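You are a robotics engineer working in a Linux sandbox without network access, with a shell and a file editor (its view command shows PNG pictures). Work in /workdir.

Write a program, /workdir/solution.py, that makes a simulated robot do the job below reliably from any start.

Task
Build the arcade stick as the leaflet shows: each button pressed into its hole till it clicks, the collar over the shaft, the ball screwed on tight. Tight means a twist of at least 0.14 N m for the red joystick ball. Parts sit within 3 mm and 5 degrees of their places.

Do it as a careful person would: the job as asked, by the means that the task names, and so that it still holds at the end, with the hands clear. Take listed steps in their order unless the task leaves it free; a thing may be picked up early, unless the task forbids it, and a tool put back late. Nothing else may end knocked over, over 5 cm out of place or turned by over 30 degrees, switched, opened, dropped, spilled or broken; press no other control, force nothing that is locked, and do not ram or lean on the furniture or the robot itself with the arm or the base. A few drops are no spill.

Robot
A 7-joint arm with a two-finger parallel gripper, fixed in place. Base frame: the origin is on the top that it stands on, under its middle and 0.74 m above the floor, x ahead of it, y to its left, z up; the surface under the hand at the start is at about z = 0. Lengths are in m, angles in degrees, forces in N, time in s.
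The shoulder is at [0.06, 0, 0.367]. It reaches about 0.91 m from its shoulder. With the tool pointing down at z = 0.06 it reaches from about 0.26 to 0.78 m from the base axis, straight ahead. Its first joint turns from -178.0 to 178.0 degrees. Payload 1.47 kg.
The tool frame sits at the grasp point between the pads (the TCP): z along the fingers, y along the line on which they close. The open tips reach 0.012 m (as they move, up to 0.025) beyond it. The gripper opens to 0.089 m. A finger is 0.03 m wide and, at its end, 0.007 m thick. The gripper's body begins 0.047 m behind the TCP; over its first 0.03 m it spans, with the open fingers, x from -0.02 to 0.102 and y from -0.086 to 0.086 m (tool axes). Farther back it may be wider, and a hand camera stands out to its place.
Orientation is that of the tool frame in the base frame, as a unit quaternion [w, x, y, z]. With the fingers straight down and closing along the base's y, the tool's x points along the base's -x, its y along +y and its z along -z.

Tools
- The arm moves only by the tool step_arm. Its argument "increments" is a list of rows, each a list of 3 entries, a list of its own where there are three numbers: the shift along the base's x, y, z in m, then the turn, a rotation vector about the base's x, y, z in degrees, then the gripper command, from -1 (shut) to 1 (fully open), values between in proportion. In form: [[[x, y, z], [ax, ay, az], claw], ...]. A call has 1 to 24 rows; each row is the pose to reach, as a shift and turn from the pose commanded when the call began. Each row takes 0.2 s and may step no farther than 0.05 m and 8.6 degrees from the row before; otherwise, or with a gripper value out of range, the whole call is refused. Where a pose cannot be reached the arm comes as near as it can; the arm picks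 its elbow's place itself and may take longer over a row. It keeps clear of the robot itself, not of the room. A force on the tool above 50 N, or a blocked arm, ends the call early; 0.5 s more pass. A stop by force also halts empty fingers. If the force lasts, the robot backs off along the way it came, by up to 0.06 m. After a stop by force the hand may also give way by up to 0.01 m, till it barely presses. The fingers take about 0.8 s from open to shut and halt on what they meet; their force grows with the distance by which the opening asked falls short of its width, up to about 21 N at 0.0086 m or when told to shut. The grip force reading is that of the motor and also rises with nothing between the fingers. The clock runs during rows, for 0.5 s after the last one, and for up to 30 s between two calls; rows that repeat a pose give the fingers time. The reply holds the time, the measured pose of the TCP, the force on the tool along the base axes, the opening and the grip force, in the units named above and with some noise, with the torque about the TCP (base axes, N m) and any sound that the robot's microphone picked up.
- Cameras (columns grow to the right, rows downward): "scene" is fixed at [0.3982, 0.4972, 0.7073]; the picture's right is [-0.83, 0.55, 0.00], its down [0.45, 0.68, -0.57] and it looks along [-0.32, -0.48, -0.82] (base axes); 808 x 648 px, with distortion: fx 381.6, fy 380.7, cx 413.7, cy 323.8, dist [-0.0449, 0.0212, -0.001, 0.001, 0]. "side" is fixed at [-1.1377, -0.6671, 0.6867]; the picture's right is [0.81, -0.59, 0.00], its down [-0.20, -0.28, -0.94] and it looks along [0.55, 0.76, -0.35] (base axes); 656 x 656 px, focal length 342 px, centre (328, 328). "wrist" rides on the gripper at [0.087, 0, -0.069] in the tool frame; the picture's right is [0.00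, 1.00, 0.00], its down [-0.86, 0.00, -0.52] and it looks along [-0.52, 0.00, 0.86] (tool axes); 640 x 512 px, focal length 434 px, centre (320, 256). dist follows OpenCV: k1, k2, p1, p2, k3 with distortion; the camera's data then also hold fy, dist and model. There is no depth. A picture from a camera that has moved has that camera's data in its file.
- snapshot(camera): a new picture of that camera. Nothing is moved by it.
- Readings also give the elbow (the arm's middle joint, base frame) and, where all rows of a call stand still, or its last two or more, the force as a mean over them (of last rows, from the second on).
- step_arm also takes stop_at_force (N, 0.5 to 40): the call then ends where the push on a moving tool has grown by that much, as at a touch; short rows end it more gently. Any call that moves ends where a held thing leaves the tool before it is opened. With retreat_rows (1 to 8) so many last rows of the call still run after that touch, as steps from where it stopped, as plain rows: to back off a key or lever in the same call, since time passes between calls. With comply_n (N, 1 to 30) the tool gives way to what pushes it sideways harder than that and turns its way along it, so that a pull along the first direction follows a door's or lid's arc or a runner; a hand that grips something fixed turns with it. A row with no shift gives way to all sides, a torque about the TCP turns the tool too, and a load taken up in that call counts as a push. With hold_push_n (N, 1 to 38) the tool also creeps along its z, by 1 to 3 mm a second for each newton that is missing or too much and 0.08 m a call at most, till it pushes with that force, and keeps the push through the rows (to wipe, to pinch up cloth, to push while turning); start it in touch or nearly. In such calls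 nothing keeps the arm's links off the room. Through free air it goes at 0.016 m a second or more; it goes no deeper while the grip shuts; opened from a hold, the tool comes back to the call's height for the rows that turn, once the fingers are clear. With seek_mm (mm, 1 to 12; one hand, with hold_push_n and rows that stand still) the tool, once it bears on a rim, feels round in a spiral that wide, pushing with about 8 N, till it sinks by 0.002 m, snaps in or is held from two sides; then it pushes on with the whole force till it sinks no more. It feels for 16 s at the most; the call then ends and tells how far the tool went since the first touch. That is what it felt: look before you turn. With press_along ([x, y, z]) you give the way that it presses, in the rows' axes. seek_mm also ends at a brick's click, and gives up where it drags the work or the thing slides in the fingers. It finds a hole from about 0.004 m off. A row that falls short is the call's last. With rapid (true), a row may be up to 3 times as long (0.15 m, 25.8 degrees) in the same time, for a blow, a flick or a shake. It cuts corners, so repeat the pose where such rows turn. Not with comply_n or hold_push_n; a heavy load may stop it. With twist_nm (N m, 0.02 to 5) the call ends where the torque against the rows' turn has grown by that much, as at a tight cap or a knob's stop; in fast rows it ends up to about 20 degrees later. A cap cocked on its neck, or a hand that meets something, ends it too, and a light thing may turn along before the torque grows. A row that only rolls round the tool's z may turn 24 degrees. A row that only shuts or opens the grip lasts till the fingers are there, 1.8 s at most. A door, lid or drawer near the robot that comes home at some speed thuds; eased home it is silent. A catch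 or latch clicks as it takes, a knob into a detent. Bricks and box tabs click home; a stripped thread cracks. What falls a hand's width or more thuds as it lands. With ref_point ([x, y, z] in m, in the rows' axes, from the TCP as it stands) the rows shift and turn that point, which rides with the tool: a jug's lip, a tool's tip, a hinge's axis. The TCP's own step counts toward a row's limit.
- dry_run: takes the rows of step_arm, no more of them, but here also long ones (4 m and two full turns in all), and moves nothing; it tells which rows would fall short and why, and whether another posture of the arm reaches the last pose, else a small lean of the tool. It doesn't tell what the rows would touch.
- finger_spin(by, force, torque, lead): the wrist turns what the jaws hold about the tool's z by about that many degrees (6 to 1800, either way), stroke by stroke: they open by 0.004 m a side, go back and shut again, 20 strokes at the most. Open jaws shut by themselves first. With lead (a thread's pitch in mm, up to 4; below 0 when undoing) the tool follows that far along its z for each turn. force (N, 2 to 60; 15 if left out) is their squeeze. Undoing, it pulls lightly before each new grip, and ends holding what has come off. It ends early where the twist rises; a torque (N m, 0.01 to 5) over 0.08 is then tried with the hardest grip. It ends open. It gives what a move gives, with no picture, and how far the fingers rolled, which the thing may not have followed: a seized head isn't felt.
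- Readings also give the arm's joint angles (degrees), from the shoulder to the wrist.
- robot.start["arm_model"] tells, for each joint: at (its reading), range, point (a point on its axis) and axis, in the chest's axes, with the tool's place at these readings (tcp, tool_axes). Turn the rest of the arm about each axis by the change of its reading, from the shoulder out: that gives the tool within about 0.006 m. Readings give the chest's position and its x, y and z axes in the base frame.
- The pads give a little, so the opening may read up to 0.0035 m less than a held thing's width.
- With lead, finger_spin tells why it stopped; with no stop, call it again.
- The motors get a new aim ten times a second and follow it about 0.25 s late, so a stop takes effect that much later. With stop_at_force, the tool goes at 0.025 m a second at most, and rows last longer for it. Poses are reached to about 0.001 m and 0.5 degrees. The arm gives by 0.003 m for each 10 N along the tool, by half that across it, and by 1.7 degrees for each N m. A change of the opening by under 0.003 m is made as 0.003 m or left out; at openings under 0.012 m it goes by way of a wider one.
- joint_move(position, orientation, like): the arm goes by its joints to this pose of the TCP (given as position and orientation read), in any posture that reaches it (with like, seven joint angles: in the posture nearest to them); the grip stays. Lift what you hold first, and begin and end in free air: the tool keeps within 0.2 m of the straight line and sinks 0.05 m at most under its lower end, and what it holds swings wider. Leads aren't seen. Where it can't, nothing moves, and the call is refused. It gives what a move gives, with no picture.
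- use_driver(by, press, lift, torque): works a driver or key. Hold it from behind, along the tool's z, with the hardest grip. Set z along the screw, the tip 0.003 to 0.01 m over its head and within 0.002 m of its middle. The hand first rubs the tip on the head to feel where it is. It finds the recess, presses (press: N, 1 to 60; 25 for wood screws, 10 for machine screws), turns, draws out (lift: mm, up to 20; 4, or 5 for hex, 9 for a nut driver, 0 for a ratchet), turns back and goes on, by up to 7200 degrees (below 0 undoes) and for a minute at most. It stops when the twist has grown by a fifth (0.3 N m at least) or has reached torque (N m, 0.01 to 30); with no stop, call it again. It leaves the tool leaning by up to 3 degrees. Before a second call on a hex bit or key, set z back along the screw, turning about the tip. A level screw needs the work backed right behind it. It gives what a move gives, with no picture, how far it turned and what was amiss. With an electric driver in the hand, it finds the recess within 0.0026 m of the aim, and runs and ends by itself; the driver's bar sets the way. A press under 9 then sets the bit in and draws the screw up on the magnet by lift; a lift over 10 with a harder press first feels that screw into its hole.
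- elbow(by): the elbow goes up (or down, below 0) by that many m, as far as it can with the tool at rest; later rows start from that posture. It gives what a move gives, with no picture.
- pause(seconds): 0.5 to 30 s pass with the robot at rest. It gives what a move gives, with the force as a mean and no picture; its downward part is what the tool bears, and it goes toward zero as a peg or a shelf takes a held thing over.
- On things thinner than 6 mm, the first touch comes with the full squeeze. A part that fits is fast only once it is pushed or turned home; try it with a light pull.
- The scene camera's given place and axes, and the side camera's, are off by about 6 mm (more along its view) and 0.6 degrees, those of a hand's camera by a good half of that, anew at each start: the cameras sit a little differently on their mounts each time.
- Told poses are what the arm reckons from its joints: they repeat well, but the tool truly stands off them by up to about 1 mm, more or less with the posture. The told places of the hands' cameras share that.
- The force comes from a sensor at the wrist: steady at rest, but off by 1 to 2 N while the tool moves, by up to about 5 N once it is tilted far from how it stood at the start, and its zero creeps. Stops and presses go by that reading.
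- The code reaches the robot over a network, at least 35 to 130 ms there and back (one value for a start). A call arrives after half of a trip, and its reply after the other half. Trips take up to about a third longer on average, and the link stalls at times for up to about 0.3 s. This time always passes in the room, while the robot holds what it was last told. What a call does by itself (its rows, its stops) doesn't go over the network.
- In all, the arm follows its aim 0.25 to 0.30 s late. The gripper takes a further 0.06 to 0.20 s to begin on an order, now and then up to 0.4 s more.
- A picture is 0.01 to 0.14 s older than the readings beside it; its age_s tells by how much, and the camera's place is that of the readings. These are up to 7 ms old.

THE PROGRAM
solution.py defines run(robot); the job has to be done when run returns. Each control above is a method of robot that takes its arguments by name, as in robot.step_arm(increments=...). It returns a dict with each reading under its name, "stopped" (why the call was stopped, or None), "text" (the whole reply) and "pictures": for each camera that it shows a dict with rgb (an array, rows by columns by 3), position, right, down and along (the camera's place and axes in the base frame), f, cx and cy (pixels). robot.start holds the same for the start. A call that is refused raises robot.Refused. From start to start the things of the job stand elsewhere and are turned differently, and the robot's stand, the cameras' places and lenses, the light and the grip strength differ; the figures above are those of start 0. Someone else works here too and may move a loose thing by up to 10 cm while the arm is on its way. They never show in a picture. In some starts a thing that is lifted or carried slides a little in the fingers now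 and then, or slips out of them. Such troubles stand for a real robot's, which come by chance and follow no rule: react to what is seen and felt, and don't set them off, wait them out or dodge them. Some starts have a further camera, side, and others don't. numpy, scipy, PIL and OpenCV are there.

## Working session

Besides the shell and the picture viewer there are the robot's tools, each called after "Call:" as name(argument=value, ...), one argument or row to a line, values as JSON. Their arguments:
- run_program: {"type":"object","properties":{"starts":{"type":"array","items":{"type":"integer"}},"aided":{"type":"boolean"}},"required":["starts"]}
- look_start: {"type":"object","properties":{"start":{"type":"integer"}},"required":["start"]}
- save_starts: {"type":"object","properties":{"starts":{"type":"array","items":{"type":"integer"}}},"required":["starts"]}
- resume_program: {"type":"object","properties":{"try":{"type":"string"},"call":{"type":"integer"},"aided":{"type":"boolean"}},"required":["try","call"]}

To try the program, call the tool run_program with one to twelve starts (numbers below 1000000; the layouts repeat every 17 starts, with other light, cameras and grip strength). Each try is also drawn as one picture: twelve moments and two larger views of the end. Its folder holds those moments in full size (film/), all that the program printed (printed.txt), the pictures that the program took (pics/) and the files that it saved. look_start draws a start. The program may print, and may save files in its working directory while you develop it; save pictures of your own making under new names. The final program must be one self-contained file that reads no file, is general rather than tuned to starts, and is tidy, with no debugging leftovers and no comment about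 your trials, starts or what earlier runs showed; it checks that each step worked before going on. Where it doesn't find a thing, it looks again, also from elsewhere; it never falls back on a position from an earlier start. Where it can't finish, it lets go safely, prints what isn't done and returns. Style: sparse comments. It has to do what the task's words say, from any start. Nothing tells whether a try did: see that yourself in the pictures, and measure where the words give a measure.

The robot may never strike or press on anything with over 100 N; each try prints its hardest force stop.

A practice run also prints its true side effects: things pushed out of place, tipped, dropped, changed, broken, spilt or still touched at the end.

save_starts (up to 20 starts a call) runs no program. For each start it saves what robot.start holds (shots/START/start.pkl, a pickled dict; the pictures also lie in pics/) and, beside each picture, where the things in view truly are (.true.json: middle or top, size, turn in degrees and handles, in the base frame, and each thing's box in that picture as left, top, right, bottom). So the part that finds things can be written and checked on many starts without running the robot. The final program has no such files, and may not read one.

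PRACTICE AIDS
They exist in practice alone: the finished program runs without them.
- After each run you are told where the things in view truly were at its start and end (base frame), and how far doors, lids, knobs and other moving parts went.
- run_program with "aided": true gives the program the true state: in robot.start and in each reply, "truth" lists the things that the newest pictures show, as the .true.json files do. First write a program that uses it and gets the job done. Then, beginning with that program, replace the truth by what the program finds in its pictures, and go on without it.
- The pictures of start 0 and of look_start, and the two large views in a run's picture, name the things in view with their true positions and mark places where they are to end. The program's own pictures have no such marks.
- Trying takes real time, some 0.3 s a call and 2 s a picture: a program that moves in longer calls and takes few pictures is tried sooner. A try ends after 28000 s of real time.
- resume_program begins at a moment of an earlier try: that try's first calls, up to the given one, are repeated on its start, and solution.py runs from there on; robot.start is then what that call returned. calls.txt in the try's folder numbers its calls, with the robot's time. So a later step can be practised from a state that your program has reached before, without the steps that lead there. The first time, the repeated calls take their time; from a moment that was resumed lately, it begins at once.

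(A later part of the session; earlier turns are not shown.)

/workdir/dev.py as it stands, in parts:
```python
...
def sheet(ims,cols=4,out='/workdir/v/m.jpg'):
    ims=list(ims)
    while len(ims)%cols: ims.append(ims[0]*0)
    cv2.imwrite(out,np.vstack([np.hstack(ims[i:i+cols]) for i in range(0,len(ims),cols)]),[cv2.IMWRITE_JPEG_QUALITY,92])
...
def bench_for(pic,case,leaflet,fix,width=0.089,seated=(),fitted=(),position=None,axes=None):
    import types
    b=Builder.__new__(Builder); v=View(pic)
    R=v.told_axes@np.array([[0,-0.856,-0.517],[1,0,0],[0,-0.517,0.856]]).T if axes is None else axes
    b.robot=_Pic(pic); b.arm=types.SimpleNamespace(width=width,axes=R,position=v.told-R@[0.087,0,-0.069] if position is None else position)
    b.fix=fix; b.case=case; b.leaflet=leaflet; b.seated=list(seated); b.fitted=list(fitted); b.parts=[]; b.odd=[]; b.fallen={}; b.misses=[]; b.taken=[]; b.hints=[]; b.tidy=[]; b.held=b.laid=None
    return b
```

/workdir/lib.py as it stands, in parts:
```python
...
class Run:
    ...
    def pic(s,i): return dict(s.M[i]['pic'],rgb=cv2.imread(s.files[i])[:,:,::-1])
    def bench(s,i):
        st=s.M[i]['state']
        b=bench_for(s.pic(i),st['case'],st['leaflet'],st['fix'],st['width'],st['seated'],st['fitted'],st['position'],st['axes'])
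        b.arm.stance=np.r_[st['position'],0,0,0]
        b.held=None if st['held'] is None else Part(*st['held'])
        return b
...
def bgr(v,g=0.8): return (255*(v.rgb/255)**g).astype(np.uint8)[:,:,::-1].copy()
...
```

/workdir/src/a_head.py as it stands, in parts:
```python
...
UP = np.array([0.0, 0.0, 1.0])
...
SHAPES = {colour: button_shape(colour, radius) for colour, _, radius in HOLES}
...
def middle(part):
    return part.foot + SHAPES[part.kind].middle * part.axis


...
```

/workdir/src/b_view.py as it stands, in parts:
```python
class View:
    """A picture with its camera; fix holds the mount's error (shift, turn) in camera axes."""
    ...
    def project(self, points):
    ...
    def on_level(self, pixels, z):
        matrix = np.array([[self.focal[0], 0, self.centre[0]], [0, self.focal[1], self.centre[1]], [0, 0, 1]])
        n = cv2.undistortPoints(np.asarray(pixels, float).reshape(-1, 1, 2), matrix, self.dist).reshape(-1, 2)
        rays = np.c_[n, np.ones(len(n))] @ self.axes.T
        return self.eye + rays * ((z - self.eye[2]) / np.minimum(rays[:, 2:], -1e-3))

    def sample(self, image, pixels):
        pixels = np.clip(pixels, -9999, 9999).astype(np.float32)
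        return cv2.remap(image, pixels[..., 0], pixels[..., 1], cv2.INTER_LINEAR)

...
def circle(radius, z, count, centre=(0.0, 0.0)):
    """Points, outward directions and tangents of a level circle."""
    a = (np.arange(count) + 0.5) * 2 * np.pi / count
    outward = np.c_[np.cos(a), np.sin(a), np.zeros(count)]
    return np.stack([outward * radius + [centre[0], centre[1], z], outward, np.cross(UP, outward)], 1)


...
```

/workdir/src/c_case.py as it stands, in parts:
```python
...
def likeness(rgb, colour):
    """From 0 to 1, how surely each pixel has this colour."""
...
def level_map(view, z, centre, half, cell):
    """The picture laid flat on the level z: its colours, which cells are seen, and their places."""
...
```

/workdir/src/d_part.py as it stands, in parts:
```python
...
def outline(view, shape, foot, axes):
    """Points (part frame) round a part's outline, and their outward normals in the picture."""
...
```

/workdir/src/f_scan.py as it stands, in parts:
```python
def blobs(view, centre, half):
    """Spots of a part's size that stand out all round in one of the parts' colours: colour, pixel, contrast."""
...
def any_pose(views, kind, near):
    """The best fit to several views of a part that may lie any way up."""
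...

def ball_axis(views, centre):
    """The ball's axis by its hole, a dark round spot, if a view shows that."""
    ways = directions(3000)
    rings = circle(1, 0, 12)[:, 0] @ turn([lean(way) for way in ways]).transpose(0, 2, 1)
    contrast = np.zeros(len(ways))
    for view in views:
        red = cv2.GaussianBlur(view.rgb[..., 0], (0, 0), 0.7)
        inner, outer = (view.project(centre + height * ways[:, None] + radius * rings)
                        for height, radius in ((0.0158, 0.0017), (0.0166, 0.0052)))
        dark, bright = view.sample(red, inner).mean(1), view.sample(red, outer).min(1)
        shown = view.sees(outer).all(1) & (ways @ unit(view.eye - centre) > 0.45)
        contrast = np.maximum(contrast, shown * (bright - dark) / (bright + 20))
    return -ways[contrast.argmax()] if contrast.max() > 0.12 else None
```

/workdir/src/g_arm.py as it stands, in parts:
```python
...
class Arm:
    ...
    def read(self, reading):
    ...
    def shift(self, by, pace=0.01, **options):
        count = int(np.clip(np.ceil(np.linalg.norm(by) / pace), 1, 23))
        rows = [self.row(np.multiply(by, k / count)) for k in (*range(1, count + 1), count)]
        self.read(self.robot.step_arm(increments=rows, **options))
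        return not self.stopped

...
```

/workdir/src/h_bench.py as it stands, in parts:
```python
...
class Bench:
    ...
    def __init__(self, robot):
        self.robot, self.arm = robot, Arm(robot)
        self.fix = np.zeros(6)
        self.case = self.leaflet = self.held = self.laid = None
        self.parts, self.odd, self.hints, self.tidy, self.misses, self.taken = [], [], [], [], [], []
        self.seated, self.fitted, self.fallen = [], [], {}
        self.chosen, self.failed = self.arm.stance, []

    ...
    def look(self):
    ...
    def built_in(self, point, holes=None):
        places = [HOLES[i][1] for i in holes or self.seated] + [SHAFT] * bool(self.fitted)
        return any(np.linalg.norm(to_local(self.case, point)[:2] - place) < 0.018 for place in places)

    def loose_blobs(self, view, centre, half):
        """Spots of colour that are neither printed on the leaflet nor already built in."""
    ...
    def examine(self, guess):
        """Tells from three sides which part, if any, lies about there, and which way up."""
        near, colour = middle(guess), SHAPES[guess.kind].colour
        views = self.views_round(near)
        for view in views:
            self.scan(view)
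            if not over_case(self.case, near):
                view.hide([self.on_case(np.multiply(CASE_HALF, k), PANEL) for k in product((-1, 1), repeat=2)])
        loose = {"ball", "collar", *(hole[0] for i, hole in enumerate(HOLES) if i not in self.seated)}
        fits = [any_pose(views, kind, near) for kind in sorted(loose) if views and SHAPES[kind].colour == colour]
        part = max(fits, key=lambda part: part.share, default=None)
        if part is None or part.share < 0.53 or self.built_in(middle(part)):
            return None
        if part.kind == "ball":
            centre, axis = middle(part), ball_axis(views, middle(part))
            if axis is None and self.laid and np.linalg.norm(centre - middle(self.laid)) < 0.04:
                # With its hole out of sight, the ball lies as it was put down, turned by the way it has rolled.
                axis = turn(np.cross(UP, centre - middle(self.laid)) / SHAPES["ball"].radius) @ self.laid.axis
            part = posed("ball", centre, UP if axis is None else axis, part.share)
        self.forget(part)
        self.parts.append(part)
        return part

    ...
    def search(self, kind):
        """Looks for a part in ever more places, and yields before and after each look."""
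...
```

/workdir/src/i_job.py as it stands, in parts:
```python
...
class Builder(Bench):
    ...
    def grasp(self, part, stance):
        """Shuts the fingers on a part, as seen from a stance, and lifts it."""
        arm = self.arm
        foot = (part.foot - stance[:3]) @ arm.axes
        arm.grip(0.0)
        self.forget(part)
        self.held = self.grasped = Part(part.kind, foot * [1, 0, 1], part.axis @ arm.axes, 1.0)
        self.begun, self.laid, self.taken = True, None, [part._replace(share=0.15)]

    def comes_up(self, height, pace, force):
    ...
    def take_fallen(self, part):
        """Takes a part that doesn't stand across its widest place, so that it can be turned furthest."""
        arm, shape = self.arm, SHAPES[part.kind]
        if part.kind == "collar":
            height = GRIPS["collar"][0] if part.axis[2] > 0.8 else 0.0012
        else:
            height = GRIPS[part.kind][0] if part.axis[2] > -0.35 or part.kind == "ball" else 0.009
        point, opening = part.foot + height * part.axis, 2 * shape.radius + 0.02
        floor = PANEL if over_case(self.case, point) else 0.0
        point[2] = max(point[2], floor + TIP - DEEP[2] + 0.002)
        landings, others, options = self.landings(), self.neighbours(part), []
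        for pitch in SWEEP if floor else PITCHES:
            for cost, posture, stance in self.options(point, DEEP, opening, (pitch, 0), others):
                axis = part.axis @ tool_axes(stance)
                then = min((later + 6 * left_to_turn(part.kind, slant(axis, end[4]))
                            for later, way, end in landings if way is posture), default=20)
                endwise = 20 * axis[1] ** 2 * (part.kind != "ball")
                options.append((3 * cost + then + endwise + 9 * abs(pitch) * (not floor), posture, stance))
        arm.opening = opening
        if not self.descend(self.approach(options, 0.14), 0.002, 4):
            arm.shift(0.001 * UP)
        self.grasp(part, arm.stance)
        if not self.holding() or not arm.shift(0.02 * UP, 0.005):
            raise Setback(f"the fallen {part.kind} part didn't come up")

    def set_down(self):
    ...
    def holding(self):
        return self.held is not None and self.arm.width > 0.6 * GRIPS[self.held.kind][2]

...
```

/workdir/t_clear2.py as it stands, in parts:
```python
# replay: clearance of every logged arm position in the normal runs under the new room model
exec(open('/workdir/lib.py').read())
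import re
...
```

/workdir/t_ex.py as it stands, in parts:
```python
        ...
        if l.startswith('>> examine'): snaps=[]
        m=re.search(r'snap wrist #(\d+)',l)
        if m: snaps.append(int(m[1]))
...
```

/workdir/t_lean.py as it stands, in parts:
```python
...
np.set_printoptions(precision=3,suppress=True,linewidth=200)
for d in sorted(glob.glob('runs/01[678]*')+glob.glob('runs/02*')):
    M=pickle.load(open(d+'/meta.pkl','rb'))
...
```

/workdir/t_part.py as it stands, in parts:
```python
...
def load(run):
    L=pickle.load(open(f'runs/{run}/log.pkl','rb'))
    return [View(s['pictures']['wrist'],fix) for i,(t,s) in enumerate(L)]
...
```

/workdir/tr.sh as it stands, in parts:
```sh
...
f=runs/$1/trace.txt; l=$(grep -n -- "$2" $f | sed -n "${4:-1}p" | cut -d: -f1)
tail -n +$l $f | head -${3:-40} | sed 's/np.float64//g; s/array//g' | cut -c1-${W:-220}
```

```bash
cd /workdir && f=runs/022_start35/trace.txt; l=$(grep -n "held thing left" $f | head -1 | cut -d: -f1); sed -n "$((l-42)),$((l+22))p" $f | sed 's/np.float64//g; s/array//g' | grep -v "fit_part\|fit_case\|>> scan" | cut -c1-210
```

```text
      examined ball [517.9 -12.6  17.6] guess tilt 0 share 1.00 -> ('ball', ([514.7, -10.3,  22. ]), 'tilt 0', 0.76) [('red joystick', [0.514, -0.012, 0.022], 0), ('red joystick', [0.514, -0.012, 0.022], 0)]
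>> examine
>> approach 0.135
131 step_ 4  t=195.7 [435.2  64.6 135.3] F [-0.3  0.3  0.1] Tz 0.0 w=88.9 J [-41, 54, 73, 121, 114, -60, -92]  
      stance [435.1  65.3 135. ] [-30.   0.   0.] r=0.381 best cost 0.01 room 0.189
132 snap wrist #35
>> approach 0.135
134 step_ 10  t=198.7 [435.6  64.6 135.1] F [-0.4  0.4  0. ] Tz 0.02 w=88.9 J [-35, 45, 63, 119, 126, -52, -40]  
      stance [435.1  65.3 135. ] [-90.   0.   0.] r=0.381 best cost 0.01 room 0.197
135 snap wrist #36
>> approach 0.135
137 step_ 18  t=203.5 [434.7  64.5 135.1] F [-0.3  0.4  0. ] Tz 0.0 w=88.9 J [-16, 31, 35, 115, 152, -41, 56]  
      stance [435.1  65.3 135. ] [-210.    0.    0.] r=0.381 best cost 0.01 room 0.179
138 snap wrist #37
      examined red [435.1  65.3  22. ] guess tilt 0 share 0.15 -> ('red', ([435. ,  65.3,   7.2]), 'tilt 169', 0.66) []
>> take_fallen
>> approach 0.14
140 step_ 4  t=219.5 [435.2  64.8 139.8] F [-0.5  0.3  0. ] Tz 0.0 w=54.0 J [-20, 32, 41, 115, 148, -42, 39]  
      stance [436.3  64.4  32. ] [-190.    0.    0.] r=0.382 best cost 14.91 room 0.170
141 step_ 3  t=220.7 [436.4  63.3  86.5] F [0.3 0.2 0.3] Tz 0.01 w=54.0 J [-15, 38, 35, 116, 143, -36, 44]  
142 step_ 22 {'stop_at_force': 4} t=225.8 [436.5  64.9  43.6] F [-0.3  0.4  0. ] Tz 0.02 w=54.0 J [-11, 43, 30, 115, 139, -32, 48]  
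143 step_ 7 {'stop_at_force': 4} t=227.9 [436.5  64.9  32. ] F [-0.2  0.5  0.1] Tz 0.0 w=54.0 J [-10, 44, 29, 115, 138, -30, 49]  
144 step_ 1  t=229.9 [436.5  64.5  31.9] F [-0.4 -0.1  1.7] Tz 0.09 w=36.0 J [-9, 44, 29, 115, 138, -30, 49]  
145 step_ 5  t=231.6 [435.9  65.2  52.3] F [-0.4  0.3 -1.8] Tz 0.01 w=36.0 J [-12, 42, 31, 115, 140, -33, 48]  
>> set_down
>> approach 0.14
147 step_ 21  t=238.2 [ 345.4 -231.3  139.5] F [-0.7  0.2  0.1] Tz 0.09 w=18.4 J [-22, 54, 20, 114, 111, -80, -6] stopped in row 21: the held thing left the tool; the commanded pose is now the measured on 
!! approach the hand didn't get there (stopped in row 21: the held thing left the tool; the commanded pose is now the measured one)
!! set_down the hand didn't get there (stopped in row 21: the held thing left the tool; the commanded pose is now the measured one)
!! pick the hand didn't get there (stopped in row 21: the held thing left the tool; the commanded pose is now the measured one)
>> recover red False
148 step_ 4  t=239.7 [ 345.6 -231.1  169.1] F [-0.7 -0.1 -0.2] Tz 0.07 w=0.0 J [-23, 49, 21, 116, 113, -81, -9]  
>> inspect
>> approach 0.19
150 step_ 10  t=242.6 [ 345.5 -231.5  190.3] F [-0.4  0.4  0. ] Tz 0.0 w=0.0 J [-74, 25, 45, 117, 155, -47, -65]  
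      stance [ 345.6 -231.1  190. ] [-90.   0.   0.] r=0.367 best cost 0.04 room 0.137
151 snap wrist #38
>> regain_case
>> approach 0.19
153 step_ 3  t=245.3 [ 299.1 -218.5  189.9] F [-0.4  0.3  0. ] Tz 0.0 w=0.0 J [-83, 17, 48, 126, 161, -43, -70]  
      stance [ 299.8 -217.9  190. ] [-90.   0.   0.] r=0.324 best cost 0.01 room 0.128
154 snap wrist #39
      search_case (([ 301., -217.]), 230, 0.4)
155 snap wrist #40
>> approach 0.14
```

```bash
cd /workdir && f=runs/022_start17/trace.txt; l=$(grep -n "held thing left" $f | head -1 | cut -d: -f1); sed -n "$((l-22)),$((l+12))p" $f | sed 's/np.float64//g; s/array//g' | grep -v "fit_part\|fit_case\|>> scan" | cut -c1-210
```

```text
      examined green [  99.1 -225.7   22. ] guess tilt 0 share 0.15 -> ('green', ([ 101.1, -229.9,   -1.9]), 'tilt 158', 0.62) []
>> take_fallen
>> approach 0.14
411 step_ 22  t=678.6 [289.8 -64.1 213.7] F [ 0.2  0.5 -0.5] Tz 0.04 w=54.0 J [-106, 30, 108, 146, 142, -51, -22]  
412 step_ 5  t=680.2 [329.  -30.8 230.1] F [ 0.2  0.5 -0.7] Tz 0.04 w=54.0 J [-88, 35, 102, 139, 138, -57, -40]  
413 joint 0  t=684.1 [328.1 -31.  230.1] F [ 0.   0.3 -0.5] Tz 0.03 w=54.0 J [-7, -33, 0, 163, 0, 49, 89]  
414 step_ 22  t=689.2 [328.2 -31.1 230.6] F [ 0.3  0.7 -0.3] Tz 0.04 w=54.0 J [22, -37, -31, 162, -23, 53, -50]  
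415 step_ 4  t=690.7 [328.3 -31.  230. ] F [ 0.2  0.3 -0.4] Tz 0.04 w=54.0 J [27, -39, -36, 162, -27, 54, -68]  
416 joint 0  t=694.4 [328.6 -31.4 230.4] F [ 0.3  0.5 -0.4] Tz 0.03 w=54.0 J [87, 9, -100, 135, -167, -46, 74]  
418 step_ 19  t=699.0 [  99.2 -226.8  139. ] F [ 0.2  0.2 -0.4] Tz 0.03 w=54.0 J [-10, 19, -82, 150, -141, -33, 104]  
      stance [  99.5 -227.4   26.4] [30.  0.  0.] r=0.231 best cost 16.05 room 0.026
419 step_ 3  t=700.2 [  99.2 -227.4   87.2] F [ 0.1  0.3 -0.3] Tz 0.04 w=54.0 J [-33, 22, -60, 153, -126, -24, 86]  
420 step_ 22 {'stop_at_force': 4} t=705.3 [ 100.  -227.4   44.3] F [ 0.1  0.5 -0.3] Tz 0.03 w=54.0 J [-61, 22, -35, 157, -103, -13, 59]  
421 step_ 10 {'stop_at_force': 4} t=707.8 [  99.7 -228.    31.1] F [ 0.3  0.5 -0.5] Tz 0.03 w=54.0 J [-88, 22, -9, 156, -107, -3, 61] stopped in row 9: the force on the tool changed by as much as was asked; the
422 step_ 2  t=708.8 [  99.5 -227.9   31. ] F [ 0.3  0.4 -0.5] Tz 0.03 w=54.0 J [-88, 22, -9, 156, -107, -3, 61]  
423 step_ 1  t=710.8 [  98.9 -228.3   32.5] F [-0.2 -1.4  3.9] Tz 0.05 w=36.0 J [-89, 22, -8, 156, -108, -3, 61]  
424 step_ 5  t=712.5 [ 100.  -228.2   51.7] F [ 0.3  0.5 -1.2] Tz 0.04 w=36.0 J [-52, 23, -43, 156, -107, -16, 65]  
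>> set_down
>> approach 0.14
426 step_ 22  t=716.2 [ 103.4 -224.5  130.9] F [ 0.1  0.7 -0.5] Tz 0.03 w=0.0 J [-10, 19, -82, 152, -138, -30, 98] stopped in row 5: the held thing left the tool; the commanded pose is now the measured one ['he
!! approach the hand didn't get there (stopped in row 5: the held thing left the tool; the commanded pose is now the measured one)
!! set_down the hand didn't get there (stopped in row 5: the held thing left the tool; the commanded pose is now the measured one)
!! pick the hand didn't get there (stopped in row 5: the held thing left the tool; the commanded pose is now the measured one)
>> recover green False
427 step_ 4  t=717.6 [ 103.9 -224.5  161.1] F [ 0.1  0.4 -0.5] Tz 0.03 w=0.0 J [4, 20, -97, 151, -143, -36, 104]  
>> inspect
>> approach 0.19
429 step_ 10  t=720.6 [ 103.3 -224.3  189.1] F [ 0.2  0.4 -0.7] Tz 0.03 w=0.0 J [18, 16, -108, 147, -155, -40, 59]  
      stance [ 103.9 -224.5  190. ] [90.  0.  0.] r=0.229 best cost 0.02 room 0.081
430 snap wrist #100
>> regain_case
```

```bash
cd /workdir && cat > t_col.py <<'E'
exec(open('/workdir/lib.py').read())
import re
def contrast(views,kind,centre):
    shape=SHAPES[kind]; out=[]
    for view in views:
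        spokes=shape.radius*circle(1,0,16)[:,0]@view.axes.T
        tone=view.tone(shape.colour)
        inner,outer=(np.median(view.sample(tone,view.project(centre+k*spokes)[None])) for k in (0.5,1.5))
        lk=0 if shape.colour=='white' else likeness(view.sample(view.rgb,view.project(centre+0.5*spokes)[None]),shape.colour).mean()
        out.append((inner-outer,inner,lk))
    return np.array(out)
rows=[]
for d in sorted(glob.glob('runs/01[678]*')+glob.glob('runs/02*')):
    L=open(d+'/trace.txt').read().replace('np.float64','').replace('array','').split('\n'); R=None
    for n,l in enumerate(L):
        if l.startswith('>> examine'): snaps=[]
        m=re.search(r'snap wrist #(\d+)',l)
        if m and 'snaps' in dir(): snaps.append(int(m.group(1)))
        m=re.search(r"examined .*-> \('(\w+)', \(\[([^\]]*)\]\), 'tilt (\d+)', ([\d.]+)\)",l)
        if m:
            R=R or Run(d[5:])
            kind=m.group(1); c=np.array([float(x) for x in m.group(2).split(',')])/1000
            views=[View(R.pic(i),R.M[i]['state']['fix']) for i in snaps]
            T=[t for i in snaps for t in R.M[i]['truth'] or [] if np.linalg.norm(np.array(t['centre'])-c)<0.012 and SHAPES[kind].colour in t['name']]
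            true=bool(T) if R.M[snaps[0]]['truth'] is not None else None
            C=contrast(views,kind,c)
            rows.append((d[5:],kind,true,np.round(c*1000),m.group(3),m.group(4),np.median(C,0),snaps))
pickle.dump(rows,open('col.pkl','wb'))
for white in (0,1):
    sel=[r for r in rows if (SHAPES[r[1]].colour=='white')==white]
    print('white' if white else 'coloured',len(sel))
    for r in sorted([r for r in sel if r[2] is not False],key=lambda r:r[6][0])[:12]: print('  T',*r)
    for r in [r for r in sel if r[2] is False]: print('  F',*r)
E
python3 t_col.py
```

```text
coloured 364
  T 017_start28 red True [ 507. -279.   66.] 1 0.99 [21.89 84.18  0.91] [24, 25, 26, 27, 28, 29, 30, 31]
  T 017_start31 red True [258. 207.  67.] 0 0.94 [25.89 71.14  0.96] [37, 38, 39, 40, 41, 42, 43, 44, 45, 46, 47, 48, 49, 50]
  T 016_start3 red True [253. 310.  67.] 1 0.98 [31.12 97.03  0.99] [40, 41, 42, 43, 44, 45, 46, 47]
  T 021_start32 red True [301. -50.  67.] 3 0.66 [ 44.07 103.47   0.81] [38, 39, 40, 41, 42, 43, 44, 45, 46, 47, 48, 49, 50, 51, 52, 53, 54, 55, 56, 57, 58, 59, 60, 61]
  T 016_start5 green True [ 283. -174.   67.] 0 0.83 [45.35 43.69  0.95] [117, 118, 119, 120, 121, 122, 123, 124]
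  T 022_start12 green True [ 219. -198.   13.] 180 0.88 [48.4  51.69  1.  ] [85, 86, 87]
  T 017_start32 red True [311. -66.  67.] 1 0.82 [ 50.16 113.2    1.  ] [35, 36, 37, 38, 39, 40, 41, 42, 43, 44, 45, 46, 47, 48, 49, 50, 51, 52, 53, 54, 55, 56, 57, 58, 59, 60, 61, 62, 63]
  T 022_start26 green True [397. 227.  66.] 2 0.87 [50.33 47.43  0.86] [55, 56, 57, 58, 59, 60, 61, 62, 63, 64, 65, 66, 67, 68]
  T 022_start35 red True [ 300. -120.   66.] 0 0.95 [ 50.52 127.33   1.  ] [51, 52, 53, 54, 55, 56, 57, 58, 59, 60, 61, 62, 63, 64, 65, 66, 67, 68]
  T 016_start12 green True [ 396. -136.   66.] 2 0.96 [51.17 52.24  0.98] [130, 131, 132, 133, 134, 135, 136, 137, 138, 139, 140, 141, 142, 143]
  T 016_start2 green True [ 188. -142.   13.] 179 0.88 [52.47 52.94  1.  ] [87, 88, 89]
  T 016_start5 green True [ 100. -431.   23.] 2 0.85 [52.88 49.74  0.8 ] [125, 126, 127, 128, 129, 130, 131, 132, 133]
  F 022_start17 green False [ 101. -230.   -2.] 158 0.62 [ 0.16 -0.7   0.  ] [97, 98, 99, 100, 101, 102, 103]
  F 022_start17 green False [ 115. -235.   -2.] 18 0.55 [-0.63 -1.47  0.  ] [107, 108, 109]
  F 022_start35 red False [435.  65.   7.] 169 0.66 [  0.07 -11.44   0.  ] [35, 36, 37, 38, 39, 40, 41]
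white 92
  T 022_start33 collar True [586.  98.   6.] 1 0.98 [ 4.03 85.09  0.  ] [54, 55, 56, 57, 58, 59, 60, 61, 62, 63, 64, 65, 66, 67]
  T 021_start35 collar True [ 404. -100.   14.] 126 0.97 [ 4.57 78.49  0.  ] [54, 55, 56, 57, 58, 59, 60]
  T 021_start26 collar True [373. 391.   5.] 1 0.84 [ 6.25 90.33  0.  ] [63, 64, 65, 66, 67, 68, 69, 70, 71, 72, 73, 74, 75, 76]
  T 022_start26 collar True [377. 397.   6.] 1 0.96 [12.3  95.09  0.  ] [69, 70, 71, 72, 73, 74, 75, 76, 77, 78, 79, 80, 81, 82]
  T 017_start16 collar True [588.  97.   5.] 1 1.0 [14.9  97.61  0.  ] [135, 136, 137, 138, 139, 140, 141, 142, 143, 144, 145, 146, 147, 148]
  T 021_start25 collar True [322. 402.   6.] 1 1.0 [ 16.14 127.88   0.  ] [58, 59, 60, 61, 62, 63, 64, 65, 66, 67, 68, 69, 70, 71]
  T 017_start25 collar True [317. 397.   6.] 1 0.98 [ 16.82 128.     0.  ] [130, 131, 132, 133, 134, 135, 136, 137, 138]
  T 017_start25 collar True [317. 397.   6.] 1 0.99 [ 17.67 118.27   0.  ] [103, 104, 105, 106, 107, 108, 109, 110, 111]
  T 017_start25 collar True [317. 397.   6.] 1 0.99 [ 18.2  126.23   0.  ] [157, 158, 159, 160, 161, 163, 164, 165, 166, 167, 168, 169]
  T 022_start36 collar True [323. 174.   8.] 1 0.99 [ 18.93 117.21   0.  ] [108, 109, 110, 111, 112, 113, 114, 115, 116, 117, 118, 119, 120, 121]
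  T 016_start16 collar True [603.  93.   5.] 1 0.97 [ 18.98 107.83   0.  ] [109, 110, 111, 112, 113, 114, 115, 116, 117, 118, 119, 120, 121, 122]
  T 016_start10 collar True [495. -15.   6.] 1 0.97 [ 20.11 127.21   0.  ] [136, 137, 138, 139, 140, 141, 142, 143, 144, 145, 146, 147, 148, 149]
```

```bash
cd /workdir && cat > t_col2.py <<'E'
exec(open('/workdir/t_col.py').read().split('rows=[]')[0])
rows=pickle.load(open('col.pkl','rb'))
for r in sorted([r for r in rows if float(r[5])<0.82],key=lambda r:r[6][0])[:14]: print(r[:7])
for name,idx,spots in (('022_start35',(35,36,37),[(0.435,0.065),(0.385,0.012)]),('022_start17',(97,98,99),[(0.098,-0.225),(0.137,-0.165),(0.183,-0.194)])):
    R=Run(name); views=[R.bench(i).look() for i in idx]
    for s in spots:
        for kind in ('white','collar','ball','yellow'):
            p=any_pose(views,kind,np.r_[s,0.02])
            print(name,s,kind,np.round(middle(p)*1000),'%.2f'%p.share,np.median(contrast(views,kind,middle(p)),0))
E
python3 t_col2.py
```

```text
('022_start17', 'green', False, array([ 115., -235.,   -2.]), '18', '0.55', array([-0.63, -1.47,  0.  ], dtype=float32))
('022_start35', 'red', False, array([435.,  65.,   7.]), '169', '0.66', array([  0.07, -11.44,   0.  ], dtype=float32))
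('022_start17', 'green', False, array([ 101., -230.,   -2.]), '158', '0.62', array([ 0.16, -0.7 ,  0.  ], dtype=float32))
('021_start32', 'collar', True, array([377., -33.,   6.]), '2', '0.77', array([ 24.88, 102.36,   0.  ]))
('021_start32', 'red', True, array([301., -50.,  67.]), '3', '0.66', array([ 44.07, 103.47,   0.81], dtype=float32))
('017_start30', 'white', True, array([ 130., -387.,   13.]), '79', '0.67', array([ 48.64, 176.4 ,   0.  ]))
('017_start26', 'white', True, array([372., -58.,  18.]), '81', '0.77', array([ 56.9 , 148.42,   0.  ]))
('016_start12', 'blue', True, array([376., -83.,  62.]), '177', '0.79', array([62.28, 66.32,  1.  ], dtype=float32))
('016_start12', 'green', True, array([ 213., -247.,   25.]), '61', '0.79', array([68.32, 70.17,  1.  ], dtype=float32))
('017_start32', 'green', True, array([  50., -191.,   18.]), '0', '0.81', array([69.46, 74.53,  1.  ], dtype=float32))
('021_start32', 'green', True, array([ 269., -187.,   67.]), '1', '0.73', array([70.36, 71.73,  0.97], dtype=float32))
('017_start30', 'blue', True, array([413.,   3.,  13.]), '178', '0.62', array([70.9 , 70.89,  1.  ], dtype=float32))
('021_start32', 'green', True, array([  23., -350.,   24.]), '2', '0.74', array([73.29, 74.32,  1.  ], dtype=float32))
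('017_start31', 'ball', True, array([373., 439.,  21.]), '0', '0.75', array([74.05, 69.23,  1.  ], dtype=float32))
022_start35 (0.435, 0.065) white [436.  67.   7.] 0.73 [ 5.43 99.79  0.  ]
022_start35 (0.435, 0.065) collar [437.  93.   8.] 0.47 [-26.03  94.81   0.  ]
022_start35 (0.435, 0.065) ball [456.  57.  26.] 0.29 [  1.67 -10.73   0.  ]
022_start35 (0.435, 0.065) yellow [442.  61.  26.] 0.45 [-0.17 -2.44  0.  ]
022_start35 (0.385, 0.012) white [386.  12.   7.] 0.66 [ 10.75 107.92   0.  ]
022_start35 (0.385, 0.012) collar [384.  13.  15.] 0.60 [-10.4  102.23   0.  ]
022_start35 (0.385, 0.012) ball [363.  10.   2.] 0.44 [  1.33 -10.2    0.  ]
022_start35 (0.385, 0.012) yellow [386.  15.   6.] 0.61 [ 0.23 -0.5   0.  ]
022_start17 (0.098, -0.225) white [  98. -226.    6.] 0.66 [ 3.9  93.49  0.  ]
022_start17 (0.098, -0.225) collar [  81. -218.    5.] 0.45 [-10.77  86.88   0.  ]
022_start17 (0.098, -0.225) ball [  98. -226.    3.] 0.72 [  1.12 -11.83   0.  ]
022_start17 (0.098, -0.225) yellow [ 100. -226.    3.] 0.53 [-1.17 -5.03  0.  ]
022_start17 (0.137, -0.165) white [ 137. -166.    9.] 0.68 [ 2.57 84.19  0.  ]
022_start17 (0.137, -0.165) collar [ 127. -145.    3.] 0.43 [-19.36  68.42   0.  ]
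022_start17 (0.137, -0.165) ball [ 137. -165.    2.] 0.71 [  0.1  -11.46   0.  ]
022_start17 (0.137, -0.165) yellow [ 137. -165.    8.] 0.74 [-1.08 -5.28  0.  ]
022_start17 (0.183, -0.194) white [ 182. -196.    8.] 0.63 [-11.38  84.56   0.  ]
022_start17 (0.183, -0.194) collar [ 181. -197.    7.] 0.58 [-35.99  66.09   0.  ]
022_start17 (0.183, -0.194) ball [ 181. -194.    1.] 0.39 [  3.29 -13.69   0.  ]
022_start17 (0.183, -0.194) yellow [ 182. -196.    6.] 0.59 [ 0.08 -8.03  0.  ]
```

```bash
cd /workdir && python3 - <<'E'
import glob,re,collections
W=collections.defaultdict(list)
for d in sorted(glob.glob('runs/01[678]*')+glob.glob('runs/02*')):
    L=open(d+'/trace.txt').read().split('\n'); kind=None; on=False
    for l in L:
        m=re.search(r"examined .*-> \('(\w+)'",l)
        if m: kind=m.group(1)
        if l.startswith('>> take_fallen'): on=True
        m=re.match(r'\d+ step_ 1 .* w=([\d.]+)',l)
        if on and m: W[kind].append(float(m.group(1))); on=False
for k,v in W.items(): print(k,sorted(v))
E
```

```text
red [29.3, 33.3, 33.4, 33.5, 33.5, 33.5, 33.6, 33.6, 33.6, 33.6, 34.1, 36.0, 36.5, 37.2, 38.4, 38.8, 53.6]
green [29.2, 29.2, 29.3, 33.1, 33.1, 33.2, 33.2, 33.2, 33.2, 33.3, 33.3, 33.5, 33.6, 33.6, 33.6, 33.6, 33.6, 33.6, 33.7, 34.0, 34.0, 36.0, 36.5, 36.8, 38.0, 53.6]
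yellow [23.2, 27.5, 27.6, 27.6]
blue [28.8, 29.0, 29.3, 33.1, 33.1, 33.1, 33.1, 33.1, 33.3, 33.5, 33.6, 33.6, 33.6, 33.6, 33.6, 33.6, 34.0, 34.0, 38.4]
collar [0.0, 17.0, 17.5, 17.5, 17.5, 17.6, 17.6, 17.6, 17.6, 17.7, 17.7, 17.7, 18.0, 18.2, 19.9, 30.8, 30.8, 31.2, 36.3, 36.4, 36.7, 37.2, 37.3, 37.6, 37.6, 37.6, 37.6, 37.6, 37.6, 37.9, 37.9]
ball [33.1, 33.2, 33.2, 33.2, 33.4, 33.5, 33.5, 33.5, 33.5, 33.5, 33.5, 33.6, 33.6, 33.6, 33.6, 33.6, 33.6, 33.6, 33.7, 33.7, 33.7, 33.8, 33.8, 33.9, 33.9, 33.9, 33.9, 33.9, 33.9, 33.9, 34.0, 34.0, 34.0, 34.0, 34.0, 34.0, 34.0, 34.0, 34.0, 34.0, 34.0, 34.0, 34.0, 34.0, 34.0, 34.0, 34.0, 34.0, 34.0, 34.0, 34.0, 34.0, 34.0, 34.1, 34.1, 34.3, 34.3, 34.3, 34.3, 34.3, 34.3, 34.3, 34.3, 34.3, 34.3, 34.3, 34.3, 34.3, 34.3, 34.3, 34.3, 34.3, 34.3, 34.3, 34.3, 34.4, 34.4, 34.4, 34.4, 34.4, 34.4, 34.4, 34.4, 34.4, 34.5, 34.5, 34.6, 34.7, 34.7, 34.7, 34.7, 34.7, 34.7, 34.7, 34.8, 34.8, 34.8, 34.8, 34.8, 34.8, 34.8, 34.8, 34.8, 34.8, 34.8, 54.8, 54.8, 54.8]
white [23.2, 27.1, 27.3, 27.5, 27.7, 27.7, 28.1, 32.1]
```

```bash
cd /workdir && python3 - <<'E'
def sub(f,a,b,n=1):
    s=open(f).read(); assert s.count(a)==n,(f,a,s.count(a)); open(f,'w').write(s.replace(a,b))
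f,h,i='src/f_scan.py','src/h_bench.py','src/i_job.py'
sub(f,'''def ball_axis(views, centre):''','''def stands_out(views, part):
    """Whether a fitted part shows its colour against the ground; a tray's empty ring has only the outline."""
    shape, steps = SHAPES[part.kind], []
    for view in views:
        spokes = shape.radius * circle(1, 0, 16)[:, 0] @ view.axes.T
        rings = view.sample(view.tone(shape.colour), view.project(middle(part) + np.array([0.5 * spokes, 1.5 * spokes])))
        steps.append(np.subtract(*np.median(rings, axis=1)))
    return np.median(steps) > 18


def ball_axis(views, centre):''')
sub(f,'''        rings = view.sample(view.tone(shape.colour), view.project(middle(part) + np.array([0.5 * spokes, 1.5 * spokes])))
        steps.append(np.subtract(*np.median(rings, axis=1)))
''','''        pixels = view.project(middle(part) + np.array([0.5 * spokes, 1.5 * spokes]))
        inner, outer = np.median(view.sample(view.tone(shape.colour), pixels), axis=1)
        steps.append(inner - outer)
''')
sub(h,'''        part = max(fits, key=lambda part: part.share, default=None)
        if part is None or part.share < 0.53 or self.built_in(middle(part)):''','''        fits = [part for part in fits if part.share > (0.53 if stands_out(views, part) else 0.82)]
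        part = max(fits, key=lambda part: part.share, default=None)
        if part is None or self.built_in(middle(part)):''')
sub(i,'''        self.begun, self.laid, self.taken = True, None, [part._replace(share=0.15)]
''','''        self.begun, self.laid, self.taken = True, None, []
''')
sub(i,'''        if not self.holding() or not arm.shift(0.02 * UP, 0.005):
            raise''','''        if not self.holding() or not arm.shift(0.02 * UP, 0.005):
            self.taken = [part._replace(share=0.15)]
            raise''')
E
sed -i 's/self\.taken/self.missed/g' src/h_bench.py src/i_job.py; sed -i 's/self\.missed/self.left/g' src/h_bench.py src/i_job.py; sed -i 's/b.taken=/b.left=/' dev.py; grep -n "self.left\b" src/*.py; awk 'length>120 {print FILENAME": "$0}' src/[a-y]*.py
f=runs/022_start35/trace.txt; l=$(grep -n "held thing left" $f | head -1 | cut -d: -f1); tail -n +$l $f | grep -n "examined\|!! \(hover\|find\|descend\|take\|approach\)\|>> pick\|limit at" | sed 's/np.float64//g; s/array//g' | cut -c1-200 | head -30; grep -c "'stop_at_force': 8" runs/022*/trace.txt; grep -c "leant on" runs/022*/trace.txt
```

```text
src/h_bench.py:17:        self.parts, self.odd, self.hints, self.tidy, self.misses, self.left = [], [], [], [], [], []
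src/h_bench.py:360:                guess = max(self.parts + self.odd + self.left, key=partial(self.odds, kind), default=None)
src/i_job.py:51:        self.begun, self.laid, self.left = True, None, []
src/i_job.py:87:            self.left = [part._replace(share=0.15)]
2:!! approach the hand didn't get there (stopped in row 21: the held thing left the tool; the commanded pose is now the measured one)
29:>> pick red
49:      examined red [435.   65.3   7.2] guess tilt 169 share 0.15 -> None []
72:      examined ball [571.2 -57.9  12.4] guess tilt 0 share 1.00 -> ('ball', ([566.9, -54.9,  15.7]), 'tilt 129', 0.72) [('red joystick', [0.566, -0.056, 0.016], 124), ('red joystick', [0.566, -0.05
114:      examined red [ 300.2 -119.6   66.3] guess tilt 0 share 0.98 -> ('red', ([ 300.3, -119.5,   66.5]), 'tilt 0', 0.95) [('large red sn', [0.3, -0.121, 0.064], 0), ('large red sn', [0.3, -0.121, 
164:!! hover the part can't be lined up
212:!! hover the part can't be lined up
239:>> pick red
262:      examined red [ 335.3 -241.1   83.5] guess tilt 10 share 1.00 -> ('red', ([ 339. , -236.7,   83.7]), 'tilt 13', 0.87) [('large red sn', [0.338, -0.238, 0.082], 13), ('large red sn', [0.338, -
308:      examined red [ 336.  -242.1   83.5] guess tilt 4 share 1.00 -> ('red', ([ 336.9, -241.4,   84.1]), 'tilt 4', 0.98) [('large red sn', [0.336, -0.243, 0.082], 4), ('large red sn', [0.336, -0.2
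375:!! hover the part can't be lined up
429:!! hover the part can't be lined up
473:326 step_ 4  t=501.9 [ 275.  -260.    84.7] F [-0.1  1.8  5.2] Tz 0.01 w=33.1 J [-52, 55, 30, 106, 127, -69, -4] stopped in row 4: the force on the tool passed its limit at 58 N (the readings are 
474:!! hover the hand didn't get there (stopped in row 4: the force on the tool passed its limit at 58 N (the readings are from after the stop); the commanded pose is now the measured one)
499:>> pick red
524:      examined red [ 336.8 -240.5   85. ] guess tilt 3 share 1.00 -> None []
548:      examined red [ 337.4 -240.9   84.2] guess tilt 0 share 0.15 -> None []
582:      examined red [ 428.1 -232.3   19. ] guess tilt 0 share 0.60 -> None [('white dust c', [0.442, -0.256, 0.058], 6), ('large red sn', [0.421, -0.245, 0.07], 85)]
605:      examined red [548.9 -60.5  19. ] guess tilt 0 share 0.34 -> ('ball', ([567. , -55.1,  15.6]), 'tilt 126', 0.7) [('red joystick', [0.566, -0.056, 0.016], 124), ('red joystick', [0.566, -0.056
636:      examined red [ 337.4 -240.9   84.2] guess tilt 0 share 0.15 -> None []
756:      examined red [ 450.2 -217.6   19. ] guess tilt 0 share 0.52 -> None [('white dust c', [0.442, -0.256, 0.058], 6), ('white dust c', [0.442, -0.256, 0.058], 6)]
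780:      examined red [ 450.2 -217.6   19. ] guess tilt 0 share 0.52 -> None [('white dust c', [0.442, -0.256, 0.058], 6), ('white dust c', [0.442, -0.256, 0.058], 6)]
794:!! find the red part is nowhere to be seen
821:>> pick red
943:!! find the red part is nowhere to be seen
runs/022_start12/trace.txt:0
runs/022_start17/trace.txt:13
runs/022_start25/trace.txt:0
runs/022_start26/trace.txt:4
runs/022_start30/trace.txt:0
runs/022_start33/trace.txt:0
runs/022_start35/trace.txt:0
runs/022_start36/trace.txt:0
runs/022_start12/trace.txt:0
runs/022_start17/trace.txt:0
runs/022_start25/trace.txt:0
runs/022_start26/trace.txt:0
runs/022_start30/trace.txt:0
runs/022_start33/trace.txt:0
runs/022_start35/trace.txt:0
runs/022_start36/trace.txt:0
```

```bash
cd /workdir && python3 - <<'E'
exec(open('/workdir/lib.py').read())
R=Run('022_start35')
for i in range(24,40):
    m=R.M[i]; print(i,m['n'],m['cam'],[ (t['name'][:9],t['centre']) for t in m['truth'] if 'red' in t['name']])
E
f=runs/022_start35/trace.txt; l=$(grep -n ">> recover" $f | head -1 | cut -d: -f1); sed -n "$((l-4)),$((l+50))p" $f | sed 's/np.float64//g; s/array//g' | grep -v "fit_case\|>> approach\|stance" | cut -c1-150
```

```text
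24 92 wrist [('red joyst', [0.514, -0.012, 0.022]), ('large red', [0.435, 0.064, 0.02]), ('large red', [0.3, -0.121, 0.064])]
25 95 wrist [('red joyst', [0.514, -0.012, 0.022]), ('large red', [0.435, 0.064, 0.02]), ('large red', [0.3, -0.121, 0.064])]
26 99 wrist [('red joyst', [0.514, -0.012, 0.022]), ('large red', [0.435, 0.064, 0.02]), ('large red', [0.3, -0.121, 0.064])]
27 102 wrist [('red joyst', [0.514, -0.012, 0.022]), ('large red', [0.435, 0.064, 0.02]), ('large red', [0.3, -0.121, 0.064])]
28 105 wrist [('red joyst', [0.514, -0.012, 0.022]), ('large red', [0.435, 0.064, 0.02]), ('large red', [0.3, -0.121, 0.064])]
29 110 wrist [('red joyst', [0.514, -0.012, 0.022]), ('large red', [0.253, -0.195, 0.109]), ('large red', [0.3, -0.121, 0.064])]
30 112 wrist [('red joyst', [0.514, -0.012, 0.022]), ('large red', [0.253, -0.195, 0.068]), ('large red', [0.3, -0.121, 0.064])]
31 116 wrist [('red joyst', [0.514, -0.012, 0.022]), ('large red', [0.253, -0.195, 0.044]), ('large red', [0.3, -0.121, 0.064])]
32 123 wrist [('red joyst', [0.514, -0.012, 0.022]), ('large red', [0.253, -0.196, 0.042]), ('large red', [0.3, -0.121, 0.064])]
33 126 wrist [('red joyst', [0.514, -0.012, 0.022]), ('large red', [0.253, -0.196, 0.042]), ('large red', [0.3, -0.121, 0.064])]
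34 129 wrist [('red joyst', [0.514, -0.012, 0.022]), ('large red', [0.253, -0.196, 0.042]), ('large red', [0.3, -0.121, 0.064])]
35 132 wrist [('red joyst', [0.514, -0.012, 0.022]), ('large red', [0.253, -0.196, 0.042]), ('large red', [0.3, -0.121, 0.064])]
36 135 wrist [('red joyst', [0.514, -0.012, 0.022]), ('large red', [0.253, -0.196, 0.042]), ('large red', [0.3, -0.121, 0.064])]
37 138 wrist [('red joyst', [0.514, -0.012, 0.022]), ('large red', [0.253, -0.196, 0.042]), ('large red', [0.3, -0.121, 0.064])]
38 151 wrist [('red joyst', [0.566, -0.056, 0.016]), ('large red', [0.253, -0.196, 0.042]), ('large red', [0.3, -0.121, 0.064])]
39 154 wrist [('red joyst', [0.566, -0.056, 0.016]), ('large red', [0.253, -0.196, 0.042]), ('large red', [0.3, -0.121, 0.064])]
76 step_ 4  t=111.1 [384.1  12.3 133.2] F [-0.4  0.   0. ] Tz 0.01 w=33.5 J [-45, 31, 60, 131, 135, -40, -63]  
77 step_ 9  t=113.6 [ 253.  -195.4  134.1] F [-0.4 -0.1  0. ] Tz 0.01 w=53.3 J [-91, 18, 55, 140, 150, -32, -76]  
78 step_ 1  t=115.0 [ 253.  -195.   134.1] F [-0.2  0.1 -0.1] Tz 0.02 w=0.0 J [-91, 18, 55, 140, 149, -32, -76]  
!! hover PRACTICE DROP
>> recover red False
79 step_ 4  t=116.5 [ 253.6 -194.7  163.5] F [-0.5  0.2  0. ] Tz 0.01 w=0.0 J [-99, 14, 62, 138, 157, -36, -84]  
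>> inspect
81 step_ 4  t=118.2 [ 253.9 -195.   190.5] F [-0.5  0.2  0.2] Tz 0.01 w=0.0 J [-102, 8, 62, 137, 168, -39, -76]  
82 snap wrist #20
>> scan
>> regain_case
84 step_ 3  t=120.3 [ 297.6 -218.7  189.1] F [-0.6  0.1  0.1] Tz 0.01 w=0.0 J [-89, 19, 56, 127, 156, -44, -64]  
85 snap wrist #21
86 snap wrist #22
>> scan
88 step_ 3  t=123.0 [ 252.1 -195.   140.7] F [-0.4  0.1  0.2] Tz 0.01 w=0.0 J [-91, 16, 53, 140, 154, -32, -61]  
89 snap wrist #23
>> seen_at red (0.012, -0.05)
>> pick red
>> find red
>> examine
91 step_ 10  t=126.2 [434.3  64.3 134.1] F [-0.5  0.1  0.2] Tz 0.01 w=88.6 J [-30, 40, 56, 118, 133, -48, -46]  
92 snap wrist #24
94 step_ 10  t=129.2 [434.   65.1 134.8] F [-0.4  0.2  0.1] Tz 0.0 w=88.6 J [-39, 49, 68, 120, 121, -55, -96]  
95 snap wrist #25
97 step_ 22  t=134.7 [434.8  64.8 135. ] F [-0.4  0.4  0.1] Tz 0.0 w=88.6 J [-14, 30, 32, 115, 154, -40, 33]  
98 step_ 4  t=136.1 [434.2  64.7 134.7] F [-0.3  0.2  0.1] Tz 0.01 w=88.6 J [-10, 29, 27, 115, 158, -40, 50]  
99 snap wrist #26
>> scan
      fit_part red [434.4  64.9   5.4] [0. 0.] 1.00 (0.006, 0.006, 0.003, 0)
      fit_part ball [433.8  68.5   3. ] [0. 0.] 0.68 (0.006, 0.006, 0.003, 0)
      fit_part blue [424.7 -25.2   5.1] [0. 0.] 0.78 (0.006, 0.006, 0.003, 0)
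      fit_part blue [474.4  27.    5.2] [0. 0.] 1.00 (0.006, 0.006, 0.003, 0)
>> scan
      fit_part collar [464.7 -62.9   4.9] [-0.  0.] 1.00 (0.006, 0.006, 0.003, 0)
      fit_part red [434.6  65.    5.6] [0. 0.] 1.00 (0.006, 0.006, 0.003, 0)
      fit_part ball [430.4  66.7   2.2] [0. 0.] 0.62 (0.006, 0.006, 0.003, 0)
      fit_part blue [424.9 -25.    5.3] [0. 0.] 1.00 (0.006, 0.006, 0.003, 0)
      fit_part blue [474.4  27.1   5.2] [0. 0.] 1.00 (0.006, 0.006, 0.003, 0)
>> scan
      fit_part collar [465.3 -62.7   4.6] [-0. -0.] 1.00 (0.006, 0.006, 0.003, 0)
```

```bash
cd /workdir && python3 - <<'E'
exec(open('/workdir/lib.py').read())
R=Run('022_start35'); ims=[]
for i in (20,22):
    b=R.bench(i); v=b.look(); im=bgr(v)
    for c,p,k in b.loose_blobs(v,b.arm.position,0.3):
        cv2.circle(im,tuple(int(a) for a in p),8,(255,0,255),2); print(i,c,p,k)
    print(v.project(np.array([0.3,-0.121,0.064])))
    im[v.free==0]//=2
    ims.append(im)
sheet(ims,2)
E
```

```text
20 white [156.43 329.72] 0.09709048
20 white [357.05 329.48] 0.07106661
[347.3  333.09]
22 white [126.9   89.92] 0.2728599
22 white [306.05 292.49] 0.08584094
22 white [422.3  330.18] 0.105111755
[422.56 320.7 ]
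```

View /workdir/v/m.jpg

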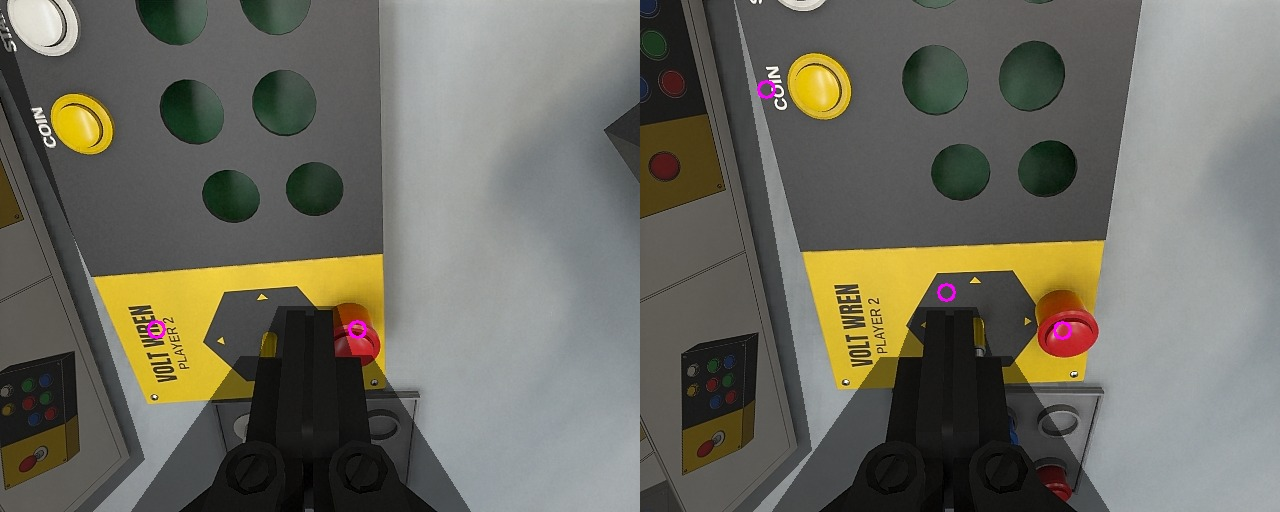

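```bash
cd /workdir && python3 - <<'E'
exec(open('/workdir/lib.py').read())
R=Run('022_start35')
b=R.bench(22); v=b.look()
print([(c,p,k) for c,p,k in blobs(v,b.arm.position,0.3) if c=='red'])
b.loose_blobs(v,b.arm.position,0.3)
cell=0.002
rgb, seen, places = level_map(v, 0.022, b.arm.position, 0.3, cell)
image=likeness(rgb,'red')*(rgb.max(2)>30)
p=v.on_level([425,318],0.022)[0]; i,j=np.unravel_index(np.linalg.norm(places-p,axis=2).argmin(),seen.shape)
for y in range(i-20,i+21,2): print(''.join(('?' if not seen[y,x] else str(int(9*image[y,x]))) for x in range(j-22,j+23)))
E
```

```text
[('red', array([ 21.1, 166.7]), np.float32(0.5152935))]
000000000000000000000000000000000000000000000
000000000000000000000000000000000000000000000
000000000000000000000000000000000000000000000
000000000000000000000000000000000000000000000
000000000000000000289995100000000000000000000
000000000000000099999999993000000000000000000
000000000000001999999999999700000000000000000
000000000000005999999999999991000000000000000
000000000000004999999999999999900000000000000
000000000000002999999999999999999500000000000
000000000000000999999999999999999990000000000
000000000000000999999999999999999999000000000
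000000000000000999999999999999499999900000000
000000000000000999999999999999999999900000000
000000000000000899999999999999999999900000000
000000000000000099999999999999999999900000000
000000000000000009999999999999999999000000000
000000000000000000999999999999999970000000000
000000000000000000006999999999993000000000000
000000000000000000000000001000000000000000000
000000000000000000000000000000000000000000000
```

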